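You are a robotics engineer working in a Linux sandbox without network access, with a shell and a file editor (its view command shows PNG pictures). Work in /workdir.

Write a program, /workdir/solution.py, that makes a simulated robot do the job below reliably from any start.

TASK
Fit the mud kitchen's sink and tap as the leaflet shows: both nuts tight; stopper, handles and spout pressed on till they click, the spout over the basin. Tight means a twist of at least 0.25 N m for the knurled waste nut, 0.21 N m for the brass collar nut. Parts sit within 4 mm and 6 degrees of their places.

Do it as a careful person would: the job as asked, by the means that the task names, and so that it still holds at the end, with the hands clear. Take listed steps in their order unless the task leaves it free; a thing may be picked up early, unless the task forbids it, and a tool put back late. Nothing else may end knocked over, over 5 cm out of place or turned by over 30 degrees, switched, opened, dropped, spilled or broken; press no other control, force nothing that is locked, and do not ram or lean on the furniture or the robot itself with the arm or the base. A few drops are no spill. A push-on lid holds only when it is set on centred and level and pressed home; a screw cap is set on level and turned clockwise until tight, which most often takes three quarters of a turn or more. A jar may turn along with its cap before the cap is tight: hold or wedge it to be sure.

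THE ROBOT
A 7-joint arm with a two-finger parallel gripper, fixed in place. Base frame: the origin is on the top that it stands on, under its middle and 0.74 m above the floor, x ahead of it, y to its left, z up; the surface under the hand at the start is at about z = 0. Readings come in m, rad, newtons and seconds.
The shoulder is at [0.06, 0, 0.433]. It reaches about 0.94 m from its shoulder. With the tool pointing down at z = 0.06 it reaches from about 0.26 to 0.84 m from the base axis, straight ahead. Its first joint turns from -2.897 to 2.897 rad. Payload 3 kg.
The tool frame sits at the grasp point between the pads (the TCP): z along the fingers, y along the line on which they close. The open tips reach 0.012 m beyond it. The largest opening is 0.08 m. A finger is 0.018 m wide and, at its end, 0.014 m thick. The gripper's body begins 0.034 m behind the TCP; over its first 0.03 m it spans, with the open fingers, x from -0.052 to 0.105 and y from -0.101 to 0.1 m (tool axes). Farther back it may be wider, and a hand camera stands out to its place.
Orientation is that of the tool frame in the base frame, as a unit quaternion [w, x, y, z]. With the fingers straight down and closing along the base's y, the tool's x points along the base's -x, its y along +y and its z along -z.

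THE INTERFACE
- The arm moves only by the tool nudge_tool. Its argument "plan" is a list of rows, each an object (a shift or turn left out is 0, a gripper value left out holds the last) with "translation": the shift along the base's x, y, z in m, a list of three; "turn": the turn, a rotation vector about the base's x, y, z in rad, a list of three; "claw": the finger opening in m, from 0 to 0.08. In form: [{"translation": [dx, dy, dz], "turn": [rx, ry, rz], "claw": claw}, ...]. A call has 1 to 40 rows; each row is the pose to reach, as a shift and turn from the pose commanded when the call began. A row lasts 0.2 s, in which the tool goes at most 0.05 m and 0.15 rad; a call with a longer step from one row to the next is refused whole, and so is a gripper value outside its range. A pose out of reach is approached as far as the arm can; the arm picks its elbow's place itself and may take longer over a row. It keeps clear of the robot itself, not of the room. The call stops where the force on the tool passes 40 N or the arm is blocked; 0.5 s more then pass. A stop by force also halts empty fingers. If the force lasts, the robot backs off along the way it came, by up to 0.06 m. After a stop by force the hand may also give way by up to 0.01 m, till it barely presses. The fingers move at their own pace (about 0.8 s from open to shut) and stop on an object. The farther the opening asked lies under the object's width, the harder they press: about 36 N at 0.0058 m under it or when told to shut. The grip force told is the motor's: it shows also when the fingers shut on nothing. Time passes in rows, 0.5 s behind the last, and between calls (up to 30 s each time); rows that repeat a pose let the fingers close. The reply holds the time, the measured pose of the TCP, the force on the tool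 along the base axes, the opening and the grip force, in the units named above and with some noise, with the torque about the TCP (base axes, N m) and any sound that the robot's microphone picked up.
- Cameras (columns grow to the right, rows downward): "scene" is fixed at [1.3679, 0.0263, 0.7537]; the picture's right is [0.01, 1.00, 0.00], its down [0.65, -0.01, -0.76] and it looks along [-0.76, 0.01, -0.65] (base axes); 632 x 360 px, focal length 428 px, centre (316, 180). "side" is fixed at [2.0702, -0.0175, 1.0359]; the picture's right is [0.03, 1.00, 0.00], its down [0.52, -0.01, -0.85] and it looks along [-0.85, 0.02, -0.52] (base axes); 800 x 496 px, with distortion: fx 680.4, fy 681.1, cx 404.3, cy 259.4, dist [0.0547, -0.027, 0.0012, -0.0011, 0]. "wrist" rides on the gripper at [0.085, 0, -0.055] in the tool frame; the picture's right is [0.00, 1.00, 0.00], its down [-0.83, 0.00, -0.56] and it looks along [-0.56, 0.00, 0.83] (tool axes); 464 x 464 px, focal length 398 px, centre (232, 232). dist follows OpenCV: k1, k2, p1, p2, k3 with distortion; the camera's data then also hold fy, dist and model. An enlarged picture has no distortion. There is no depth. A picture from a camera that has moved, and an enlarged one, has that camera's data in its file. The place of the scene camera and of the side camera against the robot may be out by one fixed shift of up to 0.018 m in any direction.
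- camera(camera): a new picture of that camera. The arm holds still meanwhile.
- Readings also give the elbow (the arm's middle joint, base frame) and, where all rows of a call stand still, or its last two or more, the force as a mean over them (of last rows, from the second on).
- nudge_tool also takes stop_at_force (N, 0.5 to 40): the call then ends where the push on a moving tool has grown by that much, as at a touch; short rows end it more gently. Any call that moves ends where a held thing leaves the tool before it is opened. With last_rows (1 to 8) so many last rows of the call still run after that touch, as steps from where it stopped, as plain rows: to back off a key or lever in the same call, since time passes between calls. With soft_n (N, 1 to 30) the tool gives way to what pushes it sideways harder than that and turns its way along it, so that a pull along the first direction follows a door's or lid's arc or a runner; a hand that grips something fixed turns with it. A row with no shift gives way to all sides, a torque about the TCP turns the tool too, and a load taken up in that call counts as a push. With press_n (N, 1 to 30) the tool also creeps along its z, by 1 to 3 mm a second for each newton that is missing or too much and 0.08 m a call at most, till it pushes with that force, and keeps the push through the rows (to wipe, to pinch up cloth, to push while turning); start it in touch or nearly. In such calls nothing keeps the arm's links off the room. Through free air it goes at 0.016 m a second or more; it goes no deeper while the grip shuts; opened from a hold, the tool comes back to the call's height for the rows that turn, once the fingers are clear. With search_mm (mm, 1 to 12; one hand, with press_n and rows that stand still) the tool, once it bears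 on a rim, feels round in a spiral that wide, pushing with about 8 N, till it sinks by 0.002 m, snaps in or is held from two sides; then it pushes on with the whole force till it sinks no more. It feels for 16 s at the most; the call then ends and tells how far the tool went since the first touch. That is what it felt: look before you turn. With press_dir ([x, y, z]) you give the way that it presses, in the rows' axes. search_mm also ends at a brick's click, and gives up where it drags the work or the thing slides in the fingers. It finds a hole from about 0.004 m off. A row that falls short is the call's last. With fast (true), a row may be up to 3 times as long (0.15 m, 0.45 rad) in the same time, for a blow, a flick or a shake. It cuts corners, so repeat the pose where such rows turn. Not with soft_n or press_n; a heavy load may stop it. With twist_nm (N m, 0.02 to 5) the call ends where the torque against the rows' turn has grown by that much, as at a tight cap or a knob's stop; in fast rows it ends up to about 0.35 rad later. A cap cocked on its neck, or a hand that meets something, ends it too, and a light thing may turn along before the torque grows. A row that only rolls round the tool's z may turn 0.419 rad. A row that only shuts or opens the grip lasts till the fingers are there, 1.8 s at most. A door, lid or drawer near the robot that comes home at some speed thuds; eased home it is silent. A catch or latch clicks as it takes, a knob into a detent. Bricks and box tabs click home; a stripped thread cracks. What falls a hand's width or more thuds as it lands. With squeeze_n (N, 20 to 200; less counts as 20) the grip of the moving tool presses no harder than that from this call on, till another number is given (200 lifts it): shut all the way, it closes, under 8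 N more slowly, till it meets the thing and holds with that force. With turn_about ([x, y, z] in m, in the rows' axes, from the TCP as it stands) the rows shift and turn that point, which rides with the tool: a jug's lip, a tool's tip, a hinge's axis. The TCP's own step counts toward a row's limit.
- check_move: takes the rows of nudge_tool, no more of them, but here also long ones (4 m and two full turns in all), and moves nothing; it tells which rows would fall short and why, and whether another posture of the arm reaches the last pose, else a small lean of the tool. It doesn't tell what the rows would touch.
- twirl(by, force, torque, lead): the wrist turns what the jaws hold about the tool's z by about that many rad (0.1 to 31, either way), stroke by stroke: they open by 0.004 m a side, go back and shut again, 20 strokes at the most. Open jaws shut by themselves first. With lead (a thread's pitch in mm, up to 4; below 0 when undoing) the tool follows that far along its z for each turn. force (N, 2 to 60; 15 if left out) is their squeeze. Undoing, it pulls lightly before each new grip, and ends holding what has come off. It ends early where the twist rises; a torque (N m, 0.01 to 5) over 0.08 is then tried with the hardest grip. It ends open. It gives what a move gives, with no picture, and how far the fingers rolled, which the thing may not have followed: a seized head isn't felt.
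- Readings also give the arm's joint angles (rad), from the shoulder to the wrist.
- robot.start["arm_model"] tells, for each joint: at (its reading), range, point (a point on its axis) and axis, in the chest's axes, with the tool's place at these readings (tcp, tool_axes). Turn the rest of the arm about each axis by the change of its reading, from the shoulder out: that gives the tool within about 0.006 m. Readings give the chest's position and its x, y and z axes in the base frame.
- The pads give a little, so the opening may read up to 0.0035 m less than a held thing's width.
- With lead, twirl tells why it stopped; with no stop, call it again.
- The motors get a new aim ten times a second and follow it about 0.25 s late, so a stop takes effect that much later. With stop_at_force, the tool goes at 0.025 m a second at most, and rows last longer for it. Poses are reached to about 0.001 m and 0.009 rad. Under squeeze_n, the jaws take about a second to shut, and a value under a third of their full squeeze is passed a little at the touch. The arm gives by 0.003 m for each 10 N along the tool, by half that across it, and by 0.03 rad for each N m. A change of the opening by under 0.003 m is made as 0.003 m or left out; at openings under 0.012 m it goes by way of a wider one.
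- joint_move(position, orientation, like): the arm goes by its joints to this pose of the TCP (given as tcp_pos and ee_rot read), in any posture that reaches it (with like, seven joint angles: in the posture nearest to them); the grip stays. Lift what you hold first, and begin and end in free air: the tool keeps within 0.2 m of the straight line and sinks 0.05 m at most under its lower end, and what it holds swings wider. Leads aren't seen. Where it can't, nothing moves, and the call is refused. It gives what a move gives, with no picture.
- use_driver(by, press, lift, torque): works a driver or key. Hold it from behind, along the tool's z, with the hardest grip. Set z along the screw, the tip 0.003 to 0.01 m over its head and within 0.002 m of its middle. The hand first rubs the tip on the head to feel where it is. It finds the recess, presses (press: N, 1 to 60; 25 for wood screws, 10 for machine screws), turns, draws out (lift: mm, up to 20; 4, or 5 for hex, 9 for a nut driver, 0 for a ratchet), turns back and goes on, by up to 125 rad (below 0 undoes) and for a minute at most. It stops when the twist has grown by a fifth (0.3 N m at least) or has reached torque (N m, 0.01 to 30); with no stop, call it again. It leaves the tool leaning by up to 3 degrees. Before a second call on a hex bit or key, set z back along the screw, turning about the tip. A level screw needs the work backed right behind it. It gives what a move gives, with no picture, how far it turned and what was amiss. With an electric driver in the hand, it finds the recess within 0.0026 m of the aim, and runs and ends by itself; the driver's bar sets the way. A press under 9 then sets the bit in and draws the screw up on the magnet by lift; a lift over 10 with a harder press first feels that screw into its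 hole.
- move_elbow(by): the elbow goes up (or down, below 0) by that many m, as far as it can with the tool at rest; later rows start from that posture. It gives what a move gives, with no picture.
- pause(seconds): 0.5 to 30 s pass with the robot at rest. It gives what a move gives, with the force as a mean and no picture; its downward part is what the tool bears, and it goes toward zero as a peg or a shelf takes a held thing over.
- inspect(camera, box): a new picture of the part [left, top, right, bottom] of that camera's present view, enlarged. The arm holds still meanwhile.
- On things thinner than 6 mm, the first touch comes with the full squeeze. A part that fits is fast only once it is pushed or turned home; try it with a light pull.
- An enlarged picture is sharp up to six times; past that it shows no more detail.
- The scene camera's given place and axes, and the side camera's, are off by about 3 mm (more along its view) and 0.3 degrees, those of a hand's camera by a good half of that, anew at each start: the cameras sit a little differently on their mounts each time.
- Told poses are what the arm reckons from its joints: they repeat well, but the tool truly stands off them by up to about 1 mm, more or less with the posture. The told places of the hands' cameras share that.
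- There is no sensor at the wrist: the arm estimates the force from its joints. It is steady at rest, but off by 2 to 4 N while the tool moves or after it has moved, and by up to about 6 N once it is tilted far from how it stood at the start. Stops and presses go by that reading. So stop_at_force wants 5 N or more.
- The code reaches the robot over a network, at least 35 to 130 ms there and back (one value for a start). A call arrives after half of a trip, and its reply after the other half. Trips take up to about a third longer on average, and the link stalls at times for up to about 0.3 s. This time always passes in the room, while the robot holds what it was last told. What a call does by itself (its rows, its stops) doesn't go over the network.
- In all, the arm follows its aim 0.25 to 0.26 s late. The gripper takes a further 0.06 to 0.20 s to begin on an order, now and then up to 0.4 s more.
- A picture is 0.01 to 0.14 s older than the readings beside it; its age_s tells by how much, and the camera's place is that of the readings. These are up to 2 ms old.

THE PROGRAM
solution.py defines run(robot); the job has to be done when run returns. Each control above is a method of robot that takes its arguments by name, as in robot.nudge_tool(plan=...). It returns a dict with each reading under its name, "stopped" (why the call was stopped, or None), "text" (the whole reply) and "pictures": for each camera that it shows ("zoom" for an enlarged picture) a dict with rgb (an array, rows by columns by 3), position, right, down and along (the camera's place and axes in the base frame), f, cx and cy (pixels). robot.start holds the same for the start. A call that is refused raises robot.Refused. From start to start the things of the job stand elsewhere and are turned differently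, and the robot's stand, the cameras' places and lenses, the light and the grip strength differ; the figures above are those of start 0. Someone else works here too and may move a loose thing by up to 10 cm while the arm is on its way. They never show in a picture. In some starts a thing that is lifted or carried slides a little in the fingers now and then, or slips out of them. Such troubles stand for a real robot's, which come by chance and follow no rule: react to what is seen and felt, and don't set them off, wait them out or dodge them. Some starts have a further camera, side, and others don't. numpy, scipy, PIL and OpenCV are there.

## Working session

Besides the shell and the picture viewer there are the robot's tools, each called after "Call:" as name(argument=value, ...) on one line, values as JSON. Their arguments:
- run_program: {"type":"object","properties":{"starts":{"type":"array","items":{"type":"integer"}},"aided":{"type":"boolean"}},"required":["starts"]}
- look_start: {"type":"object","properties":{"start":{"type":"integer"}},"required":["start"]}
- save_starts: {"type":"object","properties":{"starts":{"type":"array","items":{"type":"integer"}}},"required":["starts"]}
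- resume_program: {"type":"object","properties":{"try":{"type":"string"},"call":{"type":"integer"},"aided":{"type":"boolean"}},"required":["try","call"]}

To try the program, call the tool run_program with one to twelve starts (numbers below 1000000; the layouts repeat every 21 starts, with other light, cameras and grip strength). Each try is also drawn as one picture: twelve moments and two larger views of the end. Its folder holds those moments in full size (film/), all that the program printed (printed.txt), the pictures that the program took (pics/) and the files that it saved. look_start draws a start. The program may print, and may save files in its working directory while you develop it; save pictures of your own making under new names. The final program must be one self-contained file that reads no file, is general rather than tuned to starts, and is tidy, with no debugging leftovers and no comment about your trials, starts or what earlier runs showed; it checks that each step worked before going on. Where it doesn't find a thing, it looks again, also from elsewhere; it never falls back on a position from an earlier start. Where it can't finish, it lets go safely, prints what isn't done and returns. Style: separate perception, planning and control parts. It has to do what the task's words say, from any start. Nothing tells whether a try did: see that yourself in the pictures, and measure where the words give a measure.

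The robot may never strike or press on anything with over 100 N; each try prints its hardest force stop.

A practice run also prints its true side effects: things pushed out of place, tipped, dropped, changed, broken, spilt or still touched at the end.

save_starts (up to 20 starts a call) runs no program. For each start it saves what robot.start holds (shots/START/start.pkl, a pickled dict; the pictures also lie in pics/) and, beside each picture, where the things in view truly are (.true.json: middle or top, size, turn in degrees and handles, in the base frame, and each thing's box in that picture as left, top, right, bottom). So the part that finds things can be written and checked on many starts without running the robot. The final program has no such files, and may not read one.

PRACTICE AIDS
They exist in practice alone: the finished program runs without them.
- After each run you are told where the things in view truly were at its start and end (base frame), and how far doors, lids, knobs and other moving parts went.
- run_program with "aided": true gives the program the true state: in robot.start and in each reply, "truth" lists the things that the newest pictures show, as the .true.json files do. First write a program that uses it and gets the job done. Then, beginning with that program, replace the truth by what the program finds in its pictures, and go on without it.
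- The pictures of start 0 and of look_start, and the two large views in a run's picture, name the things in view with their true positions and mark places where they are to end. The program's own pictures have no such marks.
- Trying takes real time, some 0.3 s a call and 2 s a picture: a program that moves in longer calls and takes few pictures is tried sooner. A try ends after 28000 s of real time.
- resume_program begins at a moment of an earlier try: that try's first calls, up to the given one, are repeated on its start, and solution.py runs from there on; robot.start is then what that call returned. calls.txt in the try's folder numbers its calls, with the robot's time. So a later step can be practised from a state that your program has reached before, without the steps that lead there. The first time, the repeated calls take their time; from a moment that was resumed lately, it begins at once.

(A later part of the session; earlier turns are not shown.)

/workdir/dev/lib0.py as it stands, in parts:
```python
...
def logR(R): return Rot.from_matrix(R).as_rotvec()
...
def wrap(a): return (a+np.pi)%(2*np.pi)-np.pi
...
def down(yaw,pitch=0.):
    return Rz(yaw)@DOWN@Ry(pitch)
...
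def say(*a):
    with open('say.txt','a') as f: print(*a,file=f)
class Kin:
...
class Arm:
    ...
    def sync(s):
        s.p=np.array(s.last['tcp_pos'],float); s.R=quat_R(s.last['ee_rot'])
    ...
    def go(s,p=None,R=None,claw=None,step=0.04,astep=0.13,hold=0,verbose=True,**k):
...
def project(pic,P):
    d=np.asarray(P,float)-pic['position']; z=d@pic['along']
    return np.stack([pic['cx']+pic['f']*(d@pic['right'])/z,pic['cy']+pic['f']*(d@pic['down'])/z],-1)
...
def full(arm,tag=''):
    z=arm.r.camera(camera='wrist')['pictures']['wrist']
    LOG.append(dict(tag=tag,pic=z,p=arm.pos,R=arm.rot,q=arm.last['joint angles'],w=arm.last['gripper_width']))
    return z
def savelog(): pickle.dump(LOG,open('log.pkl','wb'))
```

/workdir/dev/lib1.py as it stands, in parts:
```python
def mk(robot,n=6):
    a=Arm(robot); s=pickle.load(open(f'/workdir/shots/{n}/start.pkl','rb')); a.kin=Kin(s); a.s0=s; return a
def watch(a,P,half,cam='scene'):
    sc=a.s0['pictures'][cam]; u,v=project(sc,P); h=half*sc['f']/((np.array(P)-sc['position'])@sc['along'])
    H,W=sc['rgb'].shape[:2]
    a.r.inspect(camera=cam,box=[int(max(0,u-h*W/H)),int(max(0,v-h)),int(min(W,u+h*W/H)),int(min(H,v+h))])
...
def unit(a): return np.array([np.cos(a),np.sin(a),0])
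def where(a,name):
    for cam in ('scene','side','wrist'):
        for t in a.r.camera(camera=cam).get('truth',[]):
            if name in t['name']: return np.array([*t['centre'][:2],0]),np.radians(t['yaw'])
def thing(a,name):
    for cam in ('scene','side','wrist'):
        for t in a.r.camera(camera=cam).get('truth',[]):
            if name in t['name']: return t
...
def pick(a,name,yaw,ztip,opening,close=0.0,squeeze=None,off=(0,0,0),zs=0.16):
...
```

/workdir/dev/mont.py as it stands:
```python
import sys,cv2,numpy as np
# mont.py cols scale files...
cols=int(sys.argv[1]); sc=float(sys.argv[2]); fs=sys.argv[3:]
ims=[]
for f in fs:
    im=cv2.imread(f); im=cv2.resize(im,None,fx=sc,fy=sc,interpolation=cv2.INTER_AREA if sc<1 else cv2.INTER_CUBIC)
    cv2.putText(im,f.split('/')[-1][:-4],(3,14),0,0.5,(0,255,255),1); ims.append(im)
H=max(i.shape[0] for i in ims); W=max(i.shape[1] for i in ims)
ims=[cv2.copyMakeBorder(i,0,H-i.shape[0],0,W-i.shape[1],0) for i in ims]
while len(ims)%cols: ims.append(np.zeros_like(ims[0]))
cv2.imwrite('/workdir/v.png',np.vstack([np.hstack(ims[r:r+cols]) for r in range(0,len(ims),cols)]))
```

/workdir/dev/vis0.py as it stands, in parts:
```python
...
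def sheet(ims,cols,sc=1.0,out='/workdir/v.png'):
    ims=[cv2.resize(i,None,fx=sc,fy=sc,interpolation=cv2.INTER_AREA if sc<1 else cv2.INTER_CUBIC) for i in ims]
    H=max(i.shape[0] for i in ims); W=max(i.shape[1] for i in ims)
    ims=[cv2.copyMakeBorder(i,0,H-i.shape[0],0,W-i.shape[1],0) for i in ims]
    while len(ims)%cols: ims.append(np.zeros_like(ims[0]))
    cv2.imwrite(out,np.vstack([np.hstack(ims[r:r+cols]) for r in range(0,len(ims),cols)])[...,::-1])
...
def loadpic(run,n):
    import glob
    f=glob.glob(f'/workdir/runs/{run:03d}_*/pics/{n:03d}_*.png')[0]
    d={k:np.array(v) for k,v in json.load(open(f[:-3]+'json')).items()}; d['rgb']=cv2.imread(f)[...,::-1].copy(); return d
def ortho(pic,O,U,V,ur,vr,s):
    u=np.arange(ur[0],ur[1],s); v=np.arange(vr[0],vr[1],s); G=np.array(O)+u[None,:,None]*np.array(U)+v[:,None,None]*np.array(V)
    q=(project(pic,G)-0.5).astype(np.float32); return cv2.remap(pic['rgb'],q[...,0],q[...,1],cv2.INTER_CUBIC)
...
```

View /workdir/v.png

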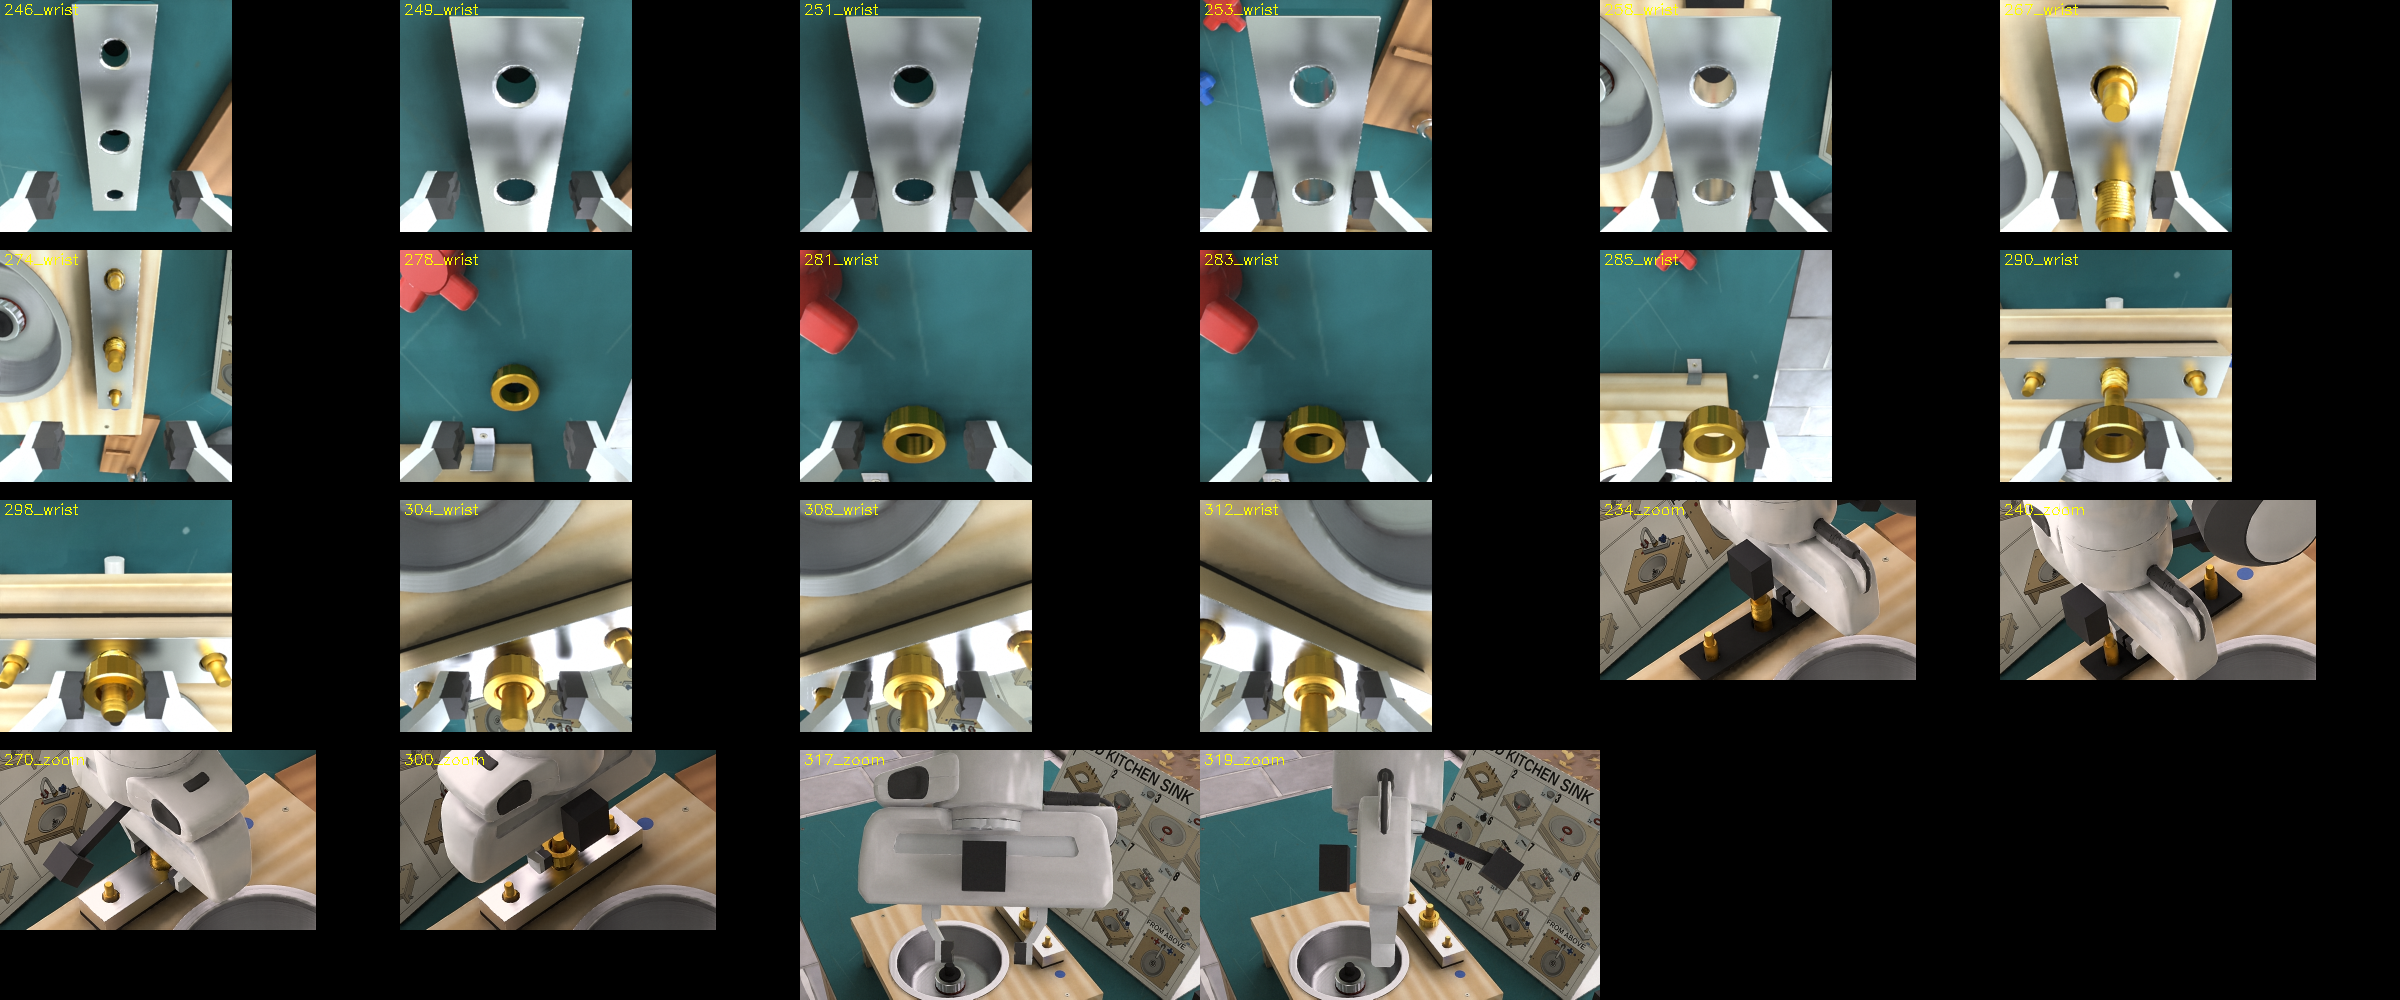

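```bash
cd /workdir/dev; cat > m7.py <<'EOF'
from vis0 import *
L=pickle.load(open('/workdir/runs/024_start6/log.pkl','rb'))
ims=[]
for n,e,ax in ((317,L[-2],1),(319,L[-1],0)):
    p=loadpic(24,n); R=e['R']; O=e['p']
    im=ortho(p,O,R[:,ax],R[:,2],(-0.14,0.14),(-0.16,0.03),0.0004)
    for u in range(-140,140,20):
        cv2.line(im,(int((u+140)/.4),0),(int((u+140)/.4),475),(0,255,0),1); cv2.putText(im,str(u),(int((u+140)/.4)+2,470),0,0.4,(255,255,0))
    for v in range(-160,30,20):
        cv2.line(im,(0,int((v+160)/.4)),(700,int((v+160)/.4)),(0,255,0),1); cv2.putText(im,str(v),(2,int((v+160)/.4)-2),0,0.4,(255,255,0))
    ims.append(im)
sheet(ims,2,1.3)
EOF
python m7.py
```

```text
(no output)
```

View /workdir/v.png

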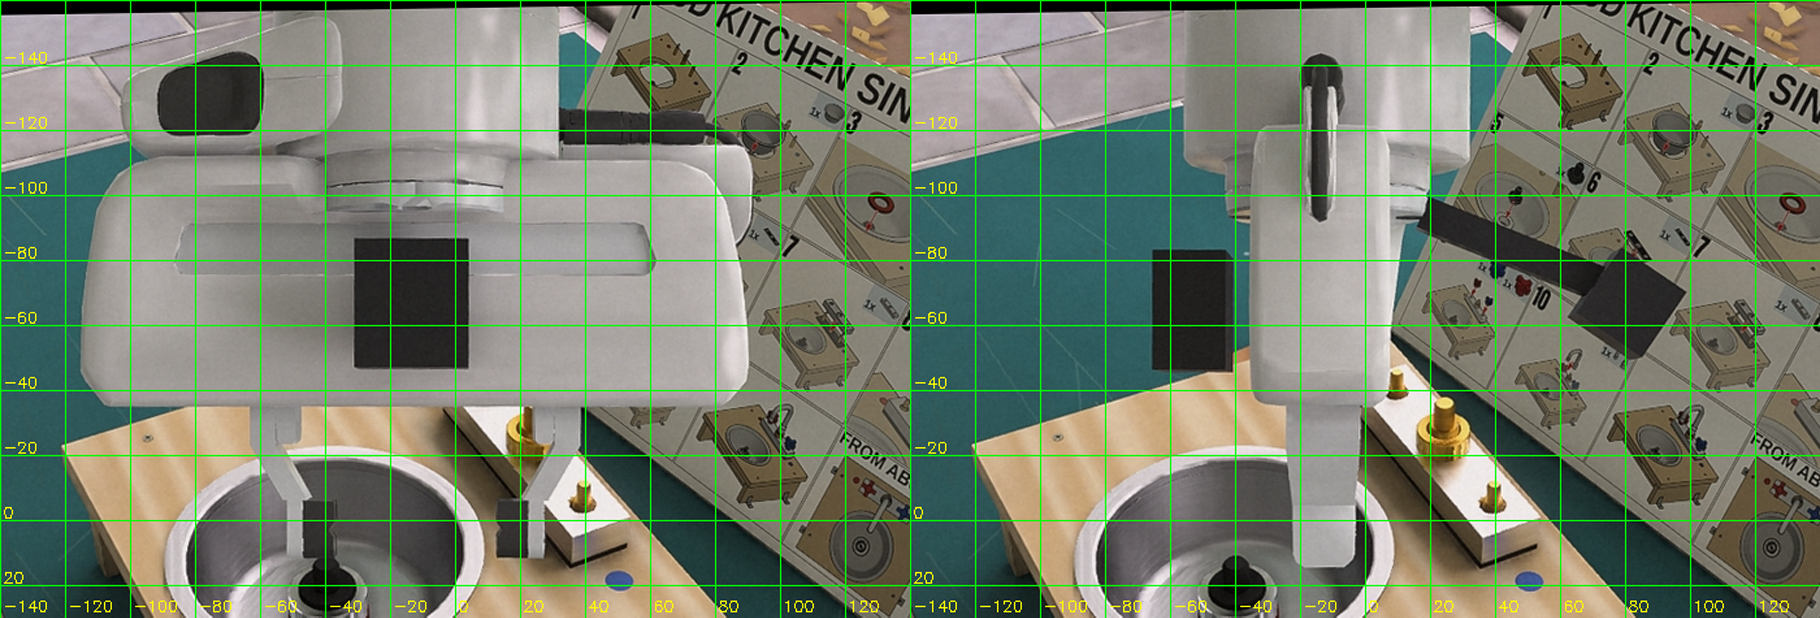

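```bash
cd /workdir/dev; cat > m8.py <<'EOF'
from vis0 import *
import glob
s=pickle.load(open('/workdir/shots/6/start.pkl','rb')); k=Kin(s)
print(np.round(k.lim,3).T); print(np.round(k.pt,3)); print(np.round(k.ax,2)); print(k.q0)
def things(n):
    T={}
    for f in glob.glob(f'/workdir/shots/{n}/pics/*.true.json'):
        for t in json.load(open(f))['things']: T[t['name']]=t
    return T
for n in range(20):
    T=things(n); s=pickle.load(open(f'/workdir/shots/{n}/start.pkl','rb'))
    sp=T.get('swan neck spout'); g=T.get('black tap gasket')
    if not sp or not g: print(n,'missing',list(T)); continue
    ya=np.radians(g['yaw']); u=np.array([np.cos(ya),np.sin(ya)]); d=np.array(sp['centre'][:2])-g['centre'][:2]
    if d@u<0: u=-u
    ris=np.array(sp['centre'][:2])+u*0.0405; gp=np.array(g['centre'][:2])-u*0.047
    sh=np.array(s['arm_model']['point'][0][:2])+s['chest position'][:2]; r=ris-sh; rg=gp-sh
    print(n,'sh',np.round(sh,3),round(s['chest position'][2],3),'riser',np.round(ris,3),'r %.3f az %.0f u-az %.0f'%(np.hypot(*r),np.degrees(np.arctan2(r[1],r[0])),np.degrees(wrap(np.arctan2(u[1],u[0])-np.arctan2(r[1],r[0])))),'| gasket r %.3f u-az %.0f'%(np.hypot(*rg),np.degrees(wrap(np.arctan2(u[1],u[0])-np.arctan2(rg[1],rg[0])))),'side n %.3f'%np.cross(np.r_[u,0],np.r_[d,0])[2], 'spyaw-g',round(np.degrees(wrap(np.radians(sp['yaw']-g['yaw'])))), np.round(s['tcp_pos'],2))
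EOF
python m8.py
```

```text
[[-2.862 -1.728 -2.862  0.105 -2.862 -0.576 -3.648]
 [ 2.862  1.728  2.862  3.037  2.862  3.124  2.077]]
[[ 0.06   0.     0.433]
 [ 0.06   0.     0.433]
 [ 0.013  0.059  0.74 ]
 [ 0.062 -0.005  0.76 ]
 [ 0.276 -0.286  0.588]
 [ 0.276 -0.286  0.588]
 [ 0.329 -0.356  0.481]]
[[ 0.    0.    1.  ]
 [ 0.78  0.62  0.  ]
 [-0.15  0.19  0.97]
 [ 0.8   0.6   0.01]
 [ 0.48 -0.63 -0.62]
 [ 0.79  0.61 -0.  ]
 [-0.    0.   -1.  ]]
[-0.90181 -0.23981 -0.02182  2.47331 -0.00663  0.90827 -0.91839]
0 sh [0.06 0.  ] 0.433 riser [0.116 0.254] r 0.260 az 77 u-az 67 | gasket r 0.289 u-az 99 side n 0.048 spyaw-g -90 [0.36 0.35 0.31]
1 sh [0.06 0.  ] 0.433 riser [0.28  0.069] r 0.231 az 17 u-az 53 | gasket r 0.231 u-az 92 side n 0.048 spyaw-g -90 [ 0.27 -0.31  0.32]
2 sh [ 0.06 -0.  ] 0.433 riser [0.264 0.076] r 0.218 az 21 u-az 68 | gasket r 0.259 u-az 105 side n 0.048 spyaw-g -90 [ 0.52 -0.01  0.41]
3 sh [0.06 0.  ] 0.433 riser [0.194 0.172] r 0.218 az 52 u-az 88 | gasket r 0.301 u-az 117 side n 0.049 spyaw-g -90 [0.4  0.15 0.39]
4 sh [0.06 0.  ] 0.433 riser [0.251 0.03 ] r 0.193 az 9 u-az 78 | gasket r 0.260 u-az 114 side n 0.048 spyaw-g -90 [ 0.19 -0.43  0.41]
5 sh [ 0.06 -0.  ] 0.433 riser [0.17  0.223] r 0.249 az 64 u-az 73 | gasket r 0.297 u-az 105 side n 0.049 spyaw-g -90 [0.4  0.37 0.39]
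6 sh [0.06 0.  ] 0.433 riser [0.258 0.05 ] r 0.204 az 14 u-az 68 | gasket r 0.247 u-az 106 side n 0.049 spyaw-g -90 [ 0.33 -0.36  0.38]
7 sh [0.06 0.  ] 0.433 riser [0.167 0.212] r 0.237 az 63 u-az 71 | gasket r 0.282 u-az 104 side n 0.049 spyaw-g -90 [0.45 0.19 0.38]
8 sh [0.06 0.  ] 0.433 riser [-0.001  0.27 ] r 0.277 az 103 u-az 78 | gasket r 0.333 u-az 106 side n 0.049 spyaw-g -90 [0.48 0.09 0.34]
9 sh [0.06 0.  ] 0.433 riser [0.28  0.083] r 0.235 az 21 u-az 53 | gasket r 0.238 u-az 92 side n 0.049 spyaw-g -90 [ 0.35 -0.36  0.34]
10 sh [0.06 0.  ] 0.433 riser [0.184 0.103] r 0.161 az 40 u-az 179 | gasket r 0.311 u-az 171 side n 0.049 spyaw-g -90 [0.1  0.44 0.41]
11 sh [ 0.06 -0.  ] 0.433 riser [0.041 0.267] r 0.267 az 94 u-az 88 | gasket r 0.344 u-az 113 side n 0.049 spyaw-g -90 [0.29 0.45 0.31]
12 sh [0.06 0.  ] 0.433 riser [-0.006  0.263] r 0.271 az 104 u-az 72 | gasket r 0.313 u-az 101 side n 0.049 spyaw-g -90 [0.55 0.02 0.4 ]
13 sh [ 0.06 -0.  ] 0.433 riser [0.052 0.286] r 0.286 az 92 u-az 80 | gasket r 0.345 u-az 107 side n 0.049 spyaw-g -90 [0.09 0.44 0.39]
14 sh [0.06 0.  ] 0.433 riser [-0.001  0.258] r 0.265 az 103 u-az 76 | gasket r 0.316 u-az 105 side n 0.049 spyaw-g -90 [0.43 0.01 0.33]
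15 sh [0.06 0.  ] 0.433 riser [0.188 0.151] r 0.198 az 50 u-az 93 | gasket r 0.293 u-az 122 side n 0.050 spyaw-g -89 [ 0.47 -0.11  0.32]
16 sh [0.06 0.  ] 0.433 riser [0.263 0.043] r 0.208 az 12 u-az 83 | gasket r 0.283 u-az 115 side n 0.049 spyaw-g -90 [ 0.44 -0.2   0.41]
17 sh [0.06 0.  ] 0.433 riser [0.195 0.043] r 0.141 az 18 u-az 149 | gasket r 0.294 u-az 156 side n 0.049 spyaw-g -89 [ 0.46 -0.12  0.38]
18 sh [0.06 0.  ] 0.433 riser [0.284 0.062] r 0.232 az 16 u-az 45 | gasket r 0.215 u-az 86 side n 0.049 spyaw-g -90 [ 0.43 -0.22  0.32]
19 sh [0.06 0.  ] 0.433 riser [0.243 0.024] r 0.184 az 7 u-az 93 | gasket r 0.281 u-az 124 side n 0.049 spyaw-g -90 [ 0.47 -0.05  0.33]
```

```bash
cd /workdir/dev; cat > m9.py <<'EOF'
from vis0 import *
ims=[]
for n in (10,17,19,4,18,12):
    s=pickle.load(open(f'/workdir/shots/{n}/start.pkl','rb'))
    p=s['pictures'].get('side',s['pictures']['scene'])
    u,v=project(p,[0.2,0.05,0.08]); h=0.33*p['f']/((np.array([0.2,0.05,0.08])-p['position'])@p['along'])
    M=np.array([[300/h,0,300-u*300/h],[0,300/h,230-v*300/h]]); im=cv2.warpAffine(p['rgb'],M,(600,460),flags=cv2.INTER_CUBIC); cv2.putText(im,str(n),(5,25),0,1,(255,255,0),2); ims.append(im)
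sheet(ims,3)
EOF
python m9.py
```

```text
(no output)
```

View /workdir/v.png

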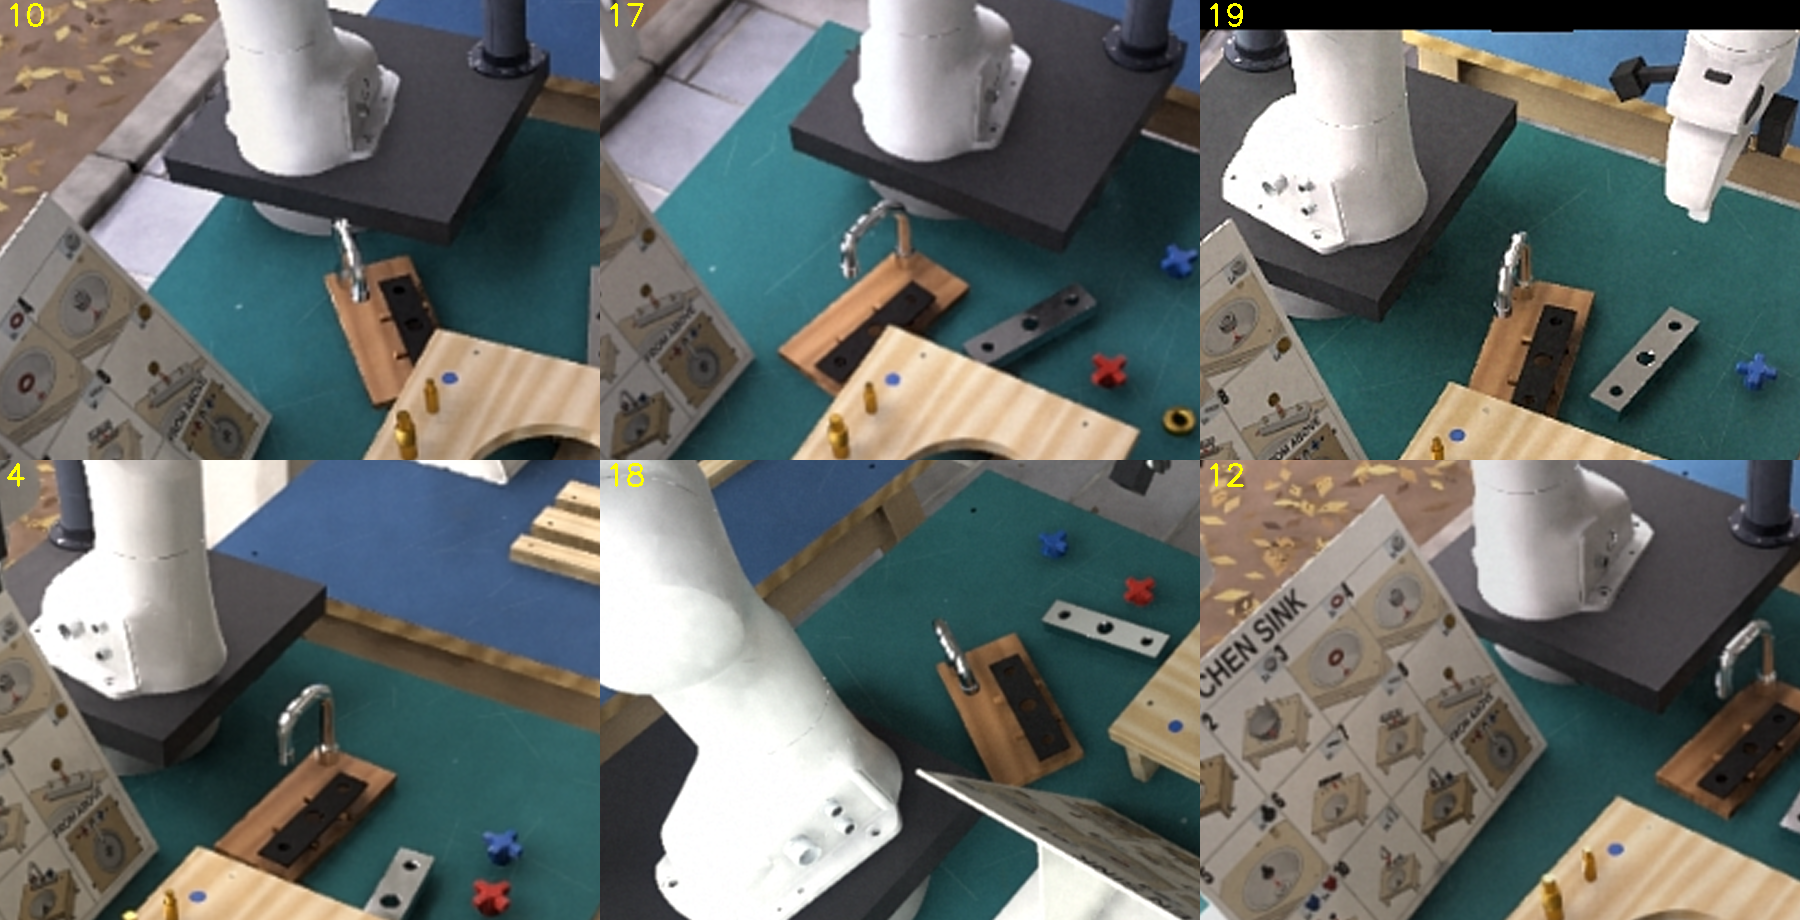

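```bash
cd /workdir/dev; cat > m9.py <<'EOF'
from vis0 import *
ims=[]
for n in (10,17,19,4,18,12):
    s=pickle.load(open(f'/workdir/shots/{n}/start.pkl','rb'))
    p=s['pictures'].get('side',s['pictures']['scene'])
    im=ortho(p,[0,0,0.1],[0,1,0],[1,0,0],(-0.3,0.3),(-0.3,0.3),0.0012)
    for u in range(-300,300,100):
        k=int((u+300)/1.2); cv2.line(im,(k,0),(k,500),(0,255,0),1); cv2.line(im,(0,k),(500,k),(0,255,0),1)
    cv2.putText(im,str(n),(5,25),0,1,(255,255,0),2); ims.append(im)
sheet(ims,3,0.9)
EOF
python m9.py; tail -12 ../runs/024_start6/calls.txt | tr '\n' ';'
```

```text
269 459.7 s camera;270 459.8 s camera;271 485.5 s twirl;272 485.5 s camera;273 485.6 s camera;274 486.9 s nudge_tool;275 488.3 s nudge_tool;276 489.2 s nudge_tool;277 495.2 s joint_move;278 495.3 s inspect;279 498.2 s joint_move;280 498.2 s inspect;
```

View /workdir/v.png

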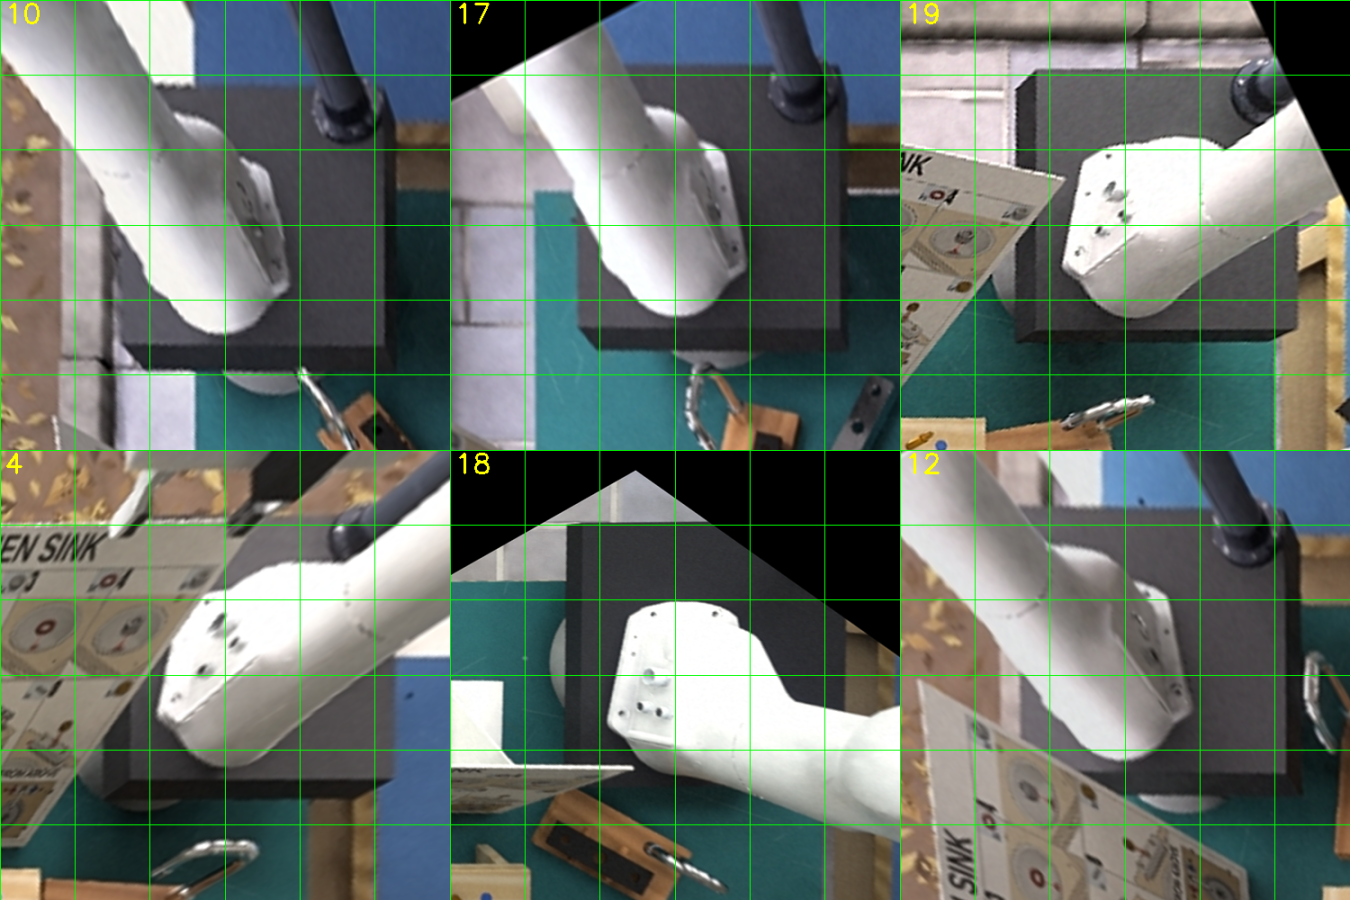

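```bash
cd /workdir; cat > dev/e1.py <<'EOF'
def brief(r): return [l for l in r['text'].split('\n') if l.split(':')[0] not in ('chest position','chest axes','wrist_force')]
def run(robot):
    a=mk(robot)
    for name,s in (('red tap',-1),('blue tap',1)):
        P,yaw=where(a,name); y=(yaw+np.pi/4+np.pi/4)%(np.pi/2)-np.pi/4
        pick(a,name,y,0.008,0.066)
        G=MID+[0,0.0575*s,0]
        a.go(a.p+Z*0.06); a.go(G+Z*0.22,down(np.pi/4))
        a.go(G+Z*0.17,hold=1); full(a,'h hover'); say(thing(a,name))
        a.go(G+Z*0.12+[0,0.001*(s>0),0],step=0.003,stop_at_force=6); full(a,'h down'); say(thing(a,name))
        for f in (10,18,26,30):
            r=a.go(hold=8,press_n=f); a.sync(); say(thing(a,name))
            if 'heard' in r['text']: say(r.keys(),r.get('heard')); break
        a.go(claw=0.06,hold=4); full(a,'h open'); say(thing(a,name))
        a.go(a.p+Z*0.1)
    P,yaw=where(a,'spout'); u=unit(yaw+np.pi/2); ris=P+u*0.0405
    a.go([0.36,0.0,0.3],down(-1.7),claw=0.035)
    for pitch in (0,0.3,-0.3,-0.6):
        R=down(yaw-np.pi/2,pitch); rows=[]
        for p in (ris+Z*0.092-R[:,2]*0.07,ris+Z*0.092):
            rows.append({'translation':(p-a.p).tolist(),'turn':logR(R@a.R.T).tolist()})
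        r=robot.check_move(plan=rows); say(pitch,r['text'],list(r))
    savelog()
EOF
cat dev/lib0.py dev/lib1.py dev/e1.py > solution.py
```

```text
(no output)
```

Call:
resume_program(try="runs/024_start6", call=275, aided=true)

```text
start 6: the program ran to its end; ended at 555 s after 66 calls; force stops 0; side effects: none; picture: runs/025_start6/film.png
truly, at the start (base frame, m): small steel basin middle [0.474, -0.654, 0.031], turned 86.0 degrees; red waste seal middle [0.289, -0.59, 0.018], turned 98.0 degrees; black tap gasket middle [0.292, -0.055, 0.023], turned 82.0 degrees; chrome tap bridge middle [0.396, 0.01, 0.01], turned 95.0 degrees; knurled waste nut middle [0.259, -0.696, 0.009], turned 88.0 degrees; black sink stopper middle [0.333, -0.673, 0.015], turned 124.0 degrees; brass collar nut middle [0.517, -0.129, 0.007], turned 101.0 degrees; red tap handle middle [0.483, -0.052, 0.013], turned 47.0 degrees; blue tap handle middle [0.524, 0.028, 0.013], turned 120.0 degrees; swan neck spout middle [0.252, 0.01, 0.069], turned -8.0 degrees; leaflet middle [0.065, -0.417, 0.133], turned 100.0 degrees; ribbed seal rest middle [0.289, -0.59, 0.008], turned 98.0 degrees
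truly, at the end (base frame, m): small steel basin middle [0.434, -0.349, 0.067], turned -2.0 degrees; red waste seal middle [0.434, -0.35, 0.041], turned -13.0 degrees; black tap gasket middle [0.298, -0.351, 0.097], turned 90.0 degrees; chrome tap bridge middle [0.299, -0.35, 0.109], turned 90.0 degrees; knurled waste nut middle [0.434, -0.35, 0.052], turned 130.0 degrees; black sink stopper middle [0.434, -0.35, 0.069], turned -164.0 degrees; brass collar nut middle [0.298, -0.35, 0.126], turned -169.0 degrees; red tap handle middle [0.298, -0.408, 0.135], turned 90.0 degrees; blue tap handle middle [0.298, -0.292, 0.135], turned 180.0 degrees; swan neck spout middle [0.252, 0.011, 0.069], turned -9.0 degrees; tap parts board middle [0.273, -0.032, 0.015], turned 81.0 degrees
```

```bash
cd /workdir; d=$(ls -d runs/* | tail -1); cut -c1-500 $d/say.txt | grep -v '^jm'; python dev/mont.py 7 0.5 $d/pics/*wrist.png; tail -6 $d/calls.txt | tr '\n' ';'
```

```text
go [483.2 -51.6  19.9] e [ 0.2  0.4 -0.1] r [-6 -2  1] F [0.4, 0.1, 2.1] M [-0.16, -0.04, 0.13] w 0.0655 0.0
go [483.2 -51.5  19.8] e [ 0.2  0.5 -0.2] r [-6 -2  1] F [0.5, 0.2, 2.1] M [-0.2, -0.05, 0.13] w 0.0322 31.1
go [482.6 -52.2 159.6] e [-0.4 -0.2 -0.4] r [2 4 1] F [2.2, 0.8, -1.1] M [-0.27, 0.15, 0.03] w 0.0322 30.5
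{'name': 'red tap handle', 'centre': [0.483, -0.052, 0.153], 'size': [0.044, 0.044, 0.026], 'yaw': 47.0, 'tilt': 0, 'foot_top_z': [0.14, 0.166]}
go [482.9 -52.  220.5] e [-0.1  0.   0.5] r [0 2 1] F [0.8, 1.0, -0.6] M [-0.24, -0.02, 0.08] w 0.0322 30.6
go [ 296.9 -408.   219.5] e [-0.8 -0.1 -0.5] r [ 1 -2 -4] F [0.7, 0.9, 1.0] M [-0.22, 0.07, 0.09] w 0.0322 30.6
go [ 298.  -407.8  169.9] e [ 0.3  0.1 -0.1] r [ 2 -4 -6] F [2.2, 1.2, 2.4] M [-0.34, 0.16, 0.01] w 0.0322 31.3
{'name': 'red tap handle', 'centre': [0.298, -0.408, 0.163], 'size': [0.044, 0.044, 0.026], 'yaw': 90.0, 'tilt': 0, 'foot_top_z': [0.15, 0.176]}
go [ 297.8 -408.2  143.4] e [ 0.1 -0.3 23.4] r [-1 -3 -6] F [1.7, 1.1, 1.8] M [-0.11, 0.13, 0.06] w 0.0322 30.3 stopped in row 11: the force on the tool changed by as much as was asked; the commanded pose now lies on the r
{'name': 'red tap handle', 'centre': [0.298, -0.408, 0.137], 'size': [0.044, 0.044, 0.026], 'yaw': 90.0, 'tilt': 0, 'foot_top_z': [0.124, 0.15]}
go [ 297.8 -408.2  143.3] e [ 0.   0.  -0.1] r [0 0 0] F [0.0, 3.7, 9.5] M [-0.1, 0.14, 0.07] w 0.0322 31.2
{'name': 'red tap handle', 'centre': [0.298, -0.408, 0.137], 'size': [0.044, 0.044, 0.026], 'yaw': 90.0, 'tilt': 0, 'foot_top_z': [0.123, 0.15]}
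go [ 297.8 -408.2  143.2] e [ 0.   0.  -0.1] r [ 1 -2  0] F [-1.7, 6.3, 17.4] M [-0.09, 0.15, 0.06] w 0.0322 31.3
{'name': 'red tap handle', 'centre': [0.298, -0.408, 0.136], 'size': [0.044, 0.044, 0.026], 'yaw': 90.0, 'tilt': 0, 'foot_top_z': [0.123, 0.149]}
go [ 297.6 -408.   142.3] e [-0.2  0.2 -0.9] r [0 0 0] F [-4.0, 8.8, 25.8] M [-0.08, 0.01, 0.13] w 0.0322 31.0 heard: snap
{'name': 'red tap handle', 'centre': [0.298, -0.408, 0.135], 'size': [0.044, 0.044, 0.026], 'yaw': 90.0, 'tilt': 0, 'foot_top_z': [0.122, 0.148]}
dict_keys(['stopped', 'text', 'clock', 'tcp_pos', 'ee_rot', 'wrist_force', 'mean force', 'moment', 'gripper_width', 'grasp_force', 'joint angles', 'elbow', "joints allow a turn about the tool's z of", 'chest position', 'chest axes', 'heard', 'truth', 'pictures']) snap
go [ 297.5 -407.9  142.2] e [-0.1  0.1 -0.1] r [0 0 0] F [0.3, 0.9, 1.1] M [-0.15, -0.11, 0.1] w 0.0599 0.1
{'name': 'red tap handle', 'centre': [0.298, -0.408, 0.135], 'size': [0.044, 0.044, 0.026], 'yaw': 90.0, 'tilt': 0, 'foot_top_z': [0.122, 0.148]}
go [ 297.6 -407.5  233.6] e [ 0.   0.5 -8.7] r [0 0 2] F [1.9, 1.2, 0.2] M [-0.22, 0.19, -0.02] w 0.0599 0.0
go [524.1  27.7  20.2] e [ 0.1 -0.3  0.2] r [-2  2 -3] F [0.8, 1.9, 0.7] M [-0.35, 0.12, 0.12] w 0.0662 0.1
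go [524.2  27.7  20.2] e [ 0.2 -0.3  0.2] r [-2  2 -3] F [0.7, 1.8, 0.7] M [-0.32, 0.11, 0.13] w 0.0322 31.0
go [523.8  28.3 159.8] e [-0.2  0.3 -0.2] r [-2  2 -3] F [1.2, 1.4, 0.7] M [-0.3, 0.0, 0.01] w 0.0322 31.1
{'name': 'blue tap handle', 'centre': [0.524, 0.028, 0.153], 'size': [0.044, 0.044, 0.026], 'yaw': 120.0, 'tilt': 0, 'foot_top_z': [0.14, 0.166]}
go [524.2  27.9 220.6] e [ 0.2 -0.1  0.6] r [-2  2 -3] F [1.4, 2.5, -0.6] M [-0.37, 0.05, 0.01] w 0.0322 30.7
go [ 298.1 -292.5  219.7] e [ 0.4  0.4 -0.3] r [0 0 0] F [1.8, 1.1, 0.4] M [-0.16, 0.15, 0.02] w 0.0322 30.8
go [ 297.7 -292.9  170.1] e [0.  0.  0.1] r [0 0 0] F [2.3, 1.2, 1.7] M [-0.09, 0.18, 0.1] w 0.0322 31.7
{'name': 'blue tap handle', 'centre': [0.298, -0.293, 0.163], 'size': [0.044, 0.044, 0.026], 'yaw': 180.0, 'tilt': 0, 'foot_top_z': [0.15, 0.176]}
go [ 297.9 -292.2  143.5] e [ 0.2 -0.3 23.5] r [0 0 0] F [0.4, 2.2, 2.0] M [-0.11, 0.23, 0.05] w 0.0322 30.7 stopped in row 11: the force on the tool changed by as much as was asked; the commanded pose now lies on the r
{'name': 'blue tap handle', 'centre': [0.298, -0.292, 0.137], 'size': [0.044, 0.044, 0.026], 'yaw': 180.0, 'tilt': 0, 'foot_top_z': [0.124, 0.15]}
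go [ 298.  -292.2  143.4] e [ 0.1  0.  -0.1] r [-2 -1  0] F [-0.4, 4.3, 10.0] M [-0.14, 0.27, 0.03] w 0.0322 31.2
{'name': 'blue tap handle', 'centre': [0.298, -0.292, 0.136], 'size': [0.044, 0.044, 0.026], 'yaw': 180.0, 'tilt': 0, 'foot_top_z': [0.123, 0.149]}
go [ 297.7 -292.   142.4] e [-0.3  0.2 -1. ] r [ 2  1 -2] F [-4.3, 6.7, 18.2] M [0.0, 0.21, -0.02] w 0.0322 31.0 heard: snap
{'name': 'blue tap handle', 'centre': [0.298, -0.292, 0.135], 'size': [0.044, 0.044, 0.026], 'yaw': 180.0, 'tilt': 0, 'foot_top_z': [0.122, 0.148]}
dict_keys(['stopped', 'text', 'clock', 'tcp_pos', 'ee_rot', 'wrist_force', 'mean force', 'moment', 'gripper_width', 'grasp_force', 'joint angles', 'elbow', "joints allow a turn about the tool's z of", 'chest position', 'chest axes', 'heard', 'truth', 'pictures']) snap
go [ 297.7 -292.   142.4] e [0. 0. 0.] r [0 0 2] F [0.6, 0.6, 0.0] M [-0.12, 0.09, 0.0] w 0.0599 0.0
{'name': 'blue tap handle', 'centre': [0.298, -0.292, 0.135], 'size': [0.044, 0.044, 0.026], 'yaw': 180.0, 'tilt': 0, 'foot_top_z': [0.122, 0.148]}
go [ 297.  -292.3  237.7] e [-0.7 -0.3 -4.7] r [-1  2  2] F [1.8, 1.4, 1.0] M [-0.13, 0.16, -0.02] w 0.0599 0.1
go [ 3.605e+02 -1.000e-01  2.949e+02] e [ 0.5 -0.1 -5.1] r [-4 -1  2] F [1.9, 0.3, 1.3] M [-0.1, 0.16, 0.06] w 0.0352 0.2
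0 would fall short: row 1, 2 (row 1: joint 2, 4 at its end (1 is at the shoulder); short by 0.102 m and 0.017 rad; another posture of the arm reaches the last pose) ['stopped', 'text', 'would fall short', 'truth', 'pictures']
0.3 would fall short: row 1, 2 (row 1: joint 4 at its end (1 is at the shoulder); short by 0.116 m and 0.209 rad; no clear posture reaches the last pose from here; it does with the tool turned by [0.035, 0.244, 0.07] rad about the base axes) ['stopped', 'text', 'would fall short', 'truth', 'pictures']
-0.3 would fall short: row 1, 2 (row 1: the arm would meet the robot's body; short by 0.115 m and 0.192 rad; another posture of the arm reaches the last pose) ['stopped', 'text', 'would fall short', 'truth', 'pictures']
-0.6 every row is in reach ['stopped', 'text', 'every row is in reach', 'truth', 'pictures']
336 549.9 s camera;337 554.7 s nudge_tool;338 554.8 s check_move;339 554.8 s check_move;340 554.9 s check_move;341 554.9 s check_move;
```

View /workdir/v.png

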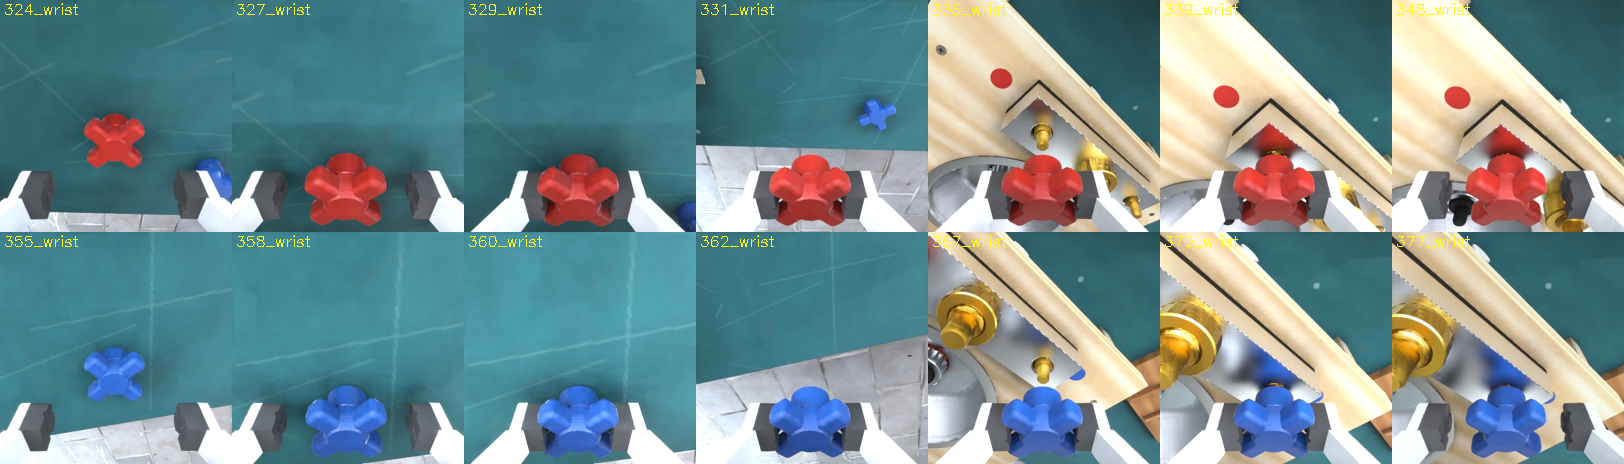

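```bash
cd /workdir; cat > dev/e1.py <<'EOF'
def run(robot):
    a=mk(robot)
    P,yaw=where(a,'spout'); u=unit(yaw+np.pi/2); ris=P+u*0.0405; say(thing(a,'spout'))
    R=down(yaw-np.pi/2,-0.6); G=ris+Z*0.068
    a.go(G-R[:,2]*0.12+Z*0.05,R); full(a,'s far'); say(a.last['joint angles'])
    a.go(G-R[:,2]*0.04,R,step=0.02,hold=1); full(a,'s near'); watch(a,G,0.1,'side')
    a.go(G,R,step=0.01,hold=1,stop_at_force=8); full(a,'s pre'); say(a.last['joint angles']); watch(a,G,0.1,'side')
    a.go(claw=0,hold=5); full(a,'s shut'); say(thing(a,'spout'))
    a.go(G+Z*0.04,step=0.01,hold=1); full(a,'s lift'); say(thing(a,'spout'))
    a.go(G+Z*0.14+u*0.03); say(a.last['joint angles'])
    R2=down(0.,-0.6); a.go([0.37,-0.15,0.26],down(-0.85,-0.6)); a.go(MID+Z*0.24,R2); say(a.last['joint angles'])
    a.go(MID+Z*0.218,hold=1); full(a,'s hover'); say(thing(a,'spout')); watch(a,MID+Z*0.18,0.1)
    savelog()
EOF
cat dev/lib0.py dev/lib1.py dev/e1.py > solution.py
```

```text
(no output)
```

Call:
resume_program(try="runs/025_start6", call=337, aided=true)

```text
start 6: the program ran to its end; ended at 571 s after 23 calls; force stops 1, the hardest at 47 N; side effects: none; picture: runs/026_start6/film.png
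truly, at the start (base frame, m): small steel basin middle [0.474, -0.654, 0.031], turned 86.0 degrees; red waste seal middle [0.289, -0.59, 0.018], turned 98.0 degrees; black tap gasket middle [0.292, -0.055, 0.023], turned 82.0 degrees; chrome tap bridge middle [0.396, 0.01, 0.01], turned 95.0 degrees; knurled waste nut middle [0.259, -0.696, 0.009], turned 88.0 degrees; black sink stopper middle [0.333, -0.673, 0.015], turned 124.0 degrees; brass collar nut middle [0.517, -0.129, 0.007], turned 101.0 degrees; red tap handle middle [0.483, -0.052, 0.013], turned 47.0 degrees; blue tap handle middle [0.524, 0.028, 0.013], turned 120.0 degrees; swan neck spout middle [0.252, 0.01, 0.069], turned -8.0 degrees; leaflet middle [0.065, -0.417, 0.133], turned 100.0 degrees; ribbed seal rest middle [0.289, -0.59, 0.008], turned 98.0 degrees
truly, at the end (base frame, m): small steel basin middle [0.434, -0.349, 0.067], turned -2.0 degrees; red waste seal middle [0.434, -0.35, 0.041], turned -13.0 degrees; black tap gasket middle [0.298, -0.351, 0.097], turned 90.0 degrees; chrome tap bridge middle [0.299, -0.35, 0.109], turned 90.0 degrees; knurled waste nut middle [0.434, -0.35, 0.052], turned 130.0 degrees; black sink stopper middle [0.434, -0.35, 0.069], turned -164.0 degrees; brass collar nut middle [0.298, -0.35, 0.126], turned -169.0 degrees; red tap handle middle [0.298, -0.408, 0.135], turned 90.0 degrees; blue tap handle middle [0.298, -0.292, 0.135], turned 180.0 degrees; swan neck spout middle [0.255, 0.009, 0.069], turned -4.0 degrees; tap parts board middle [0.273, -0.034, 0.015], turned 81.0 degrees
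```

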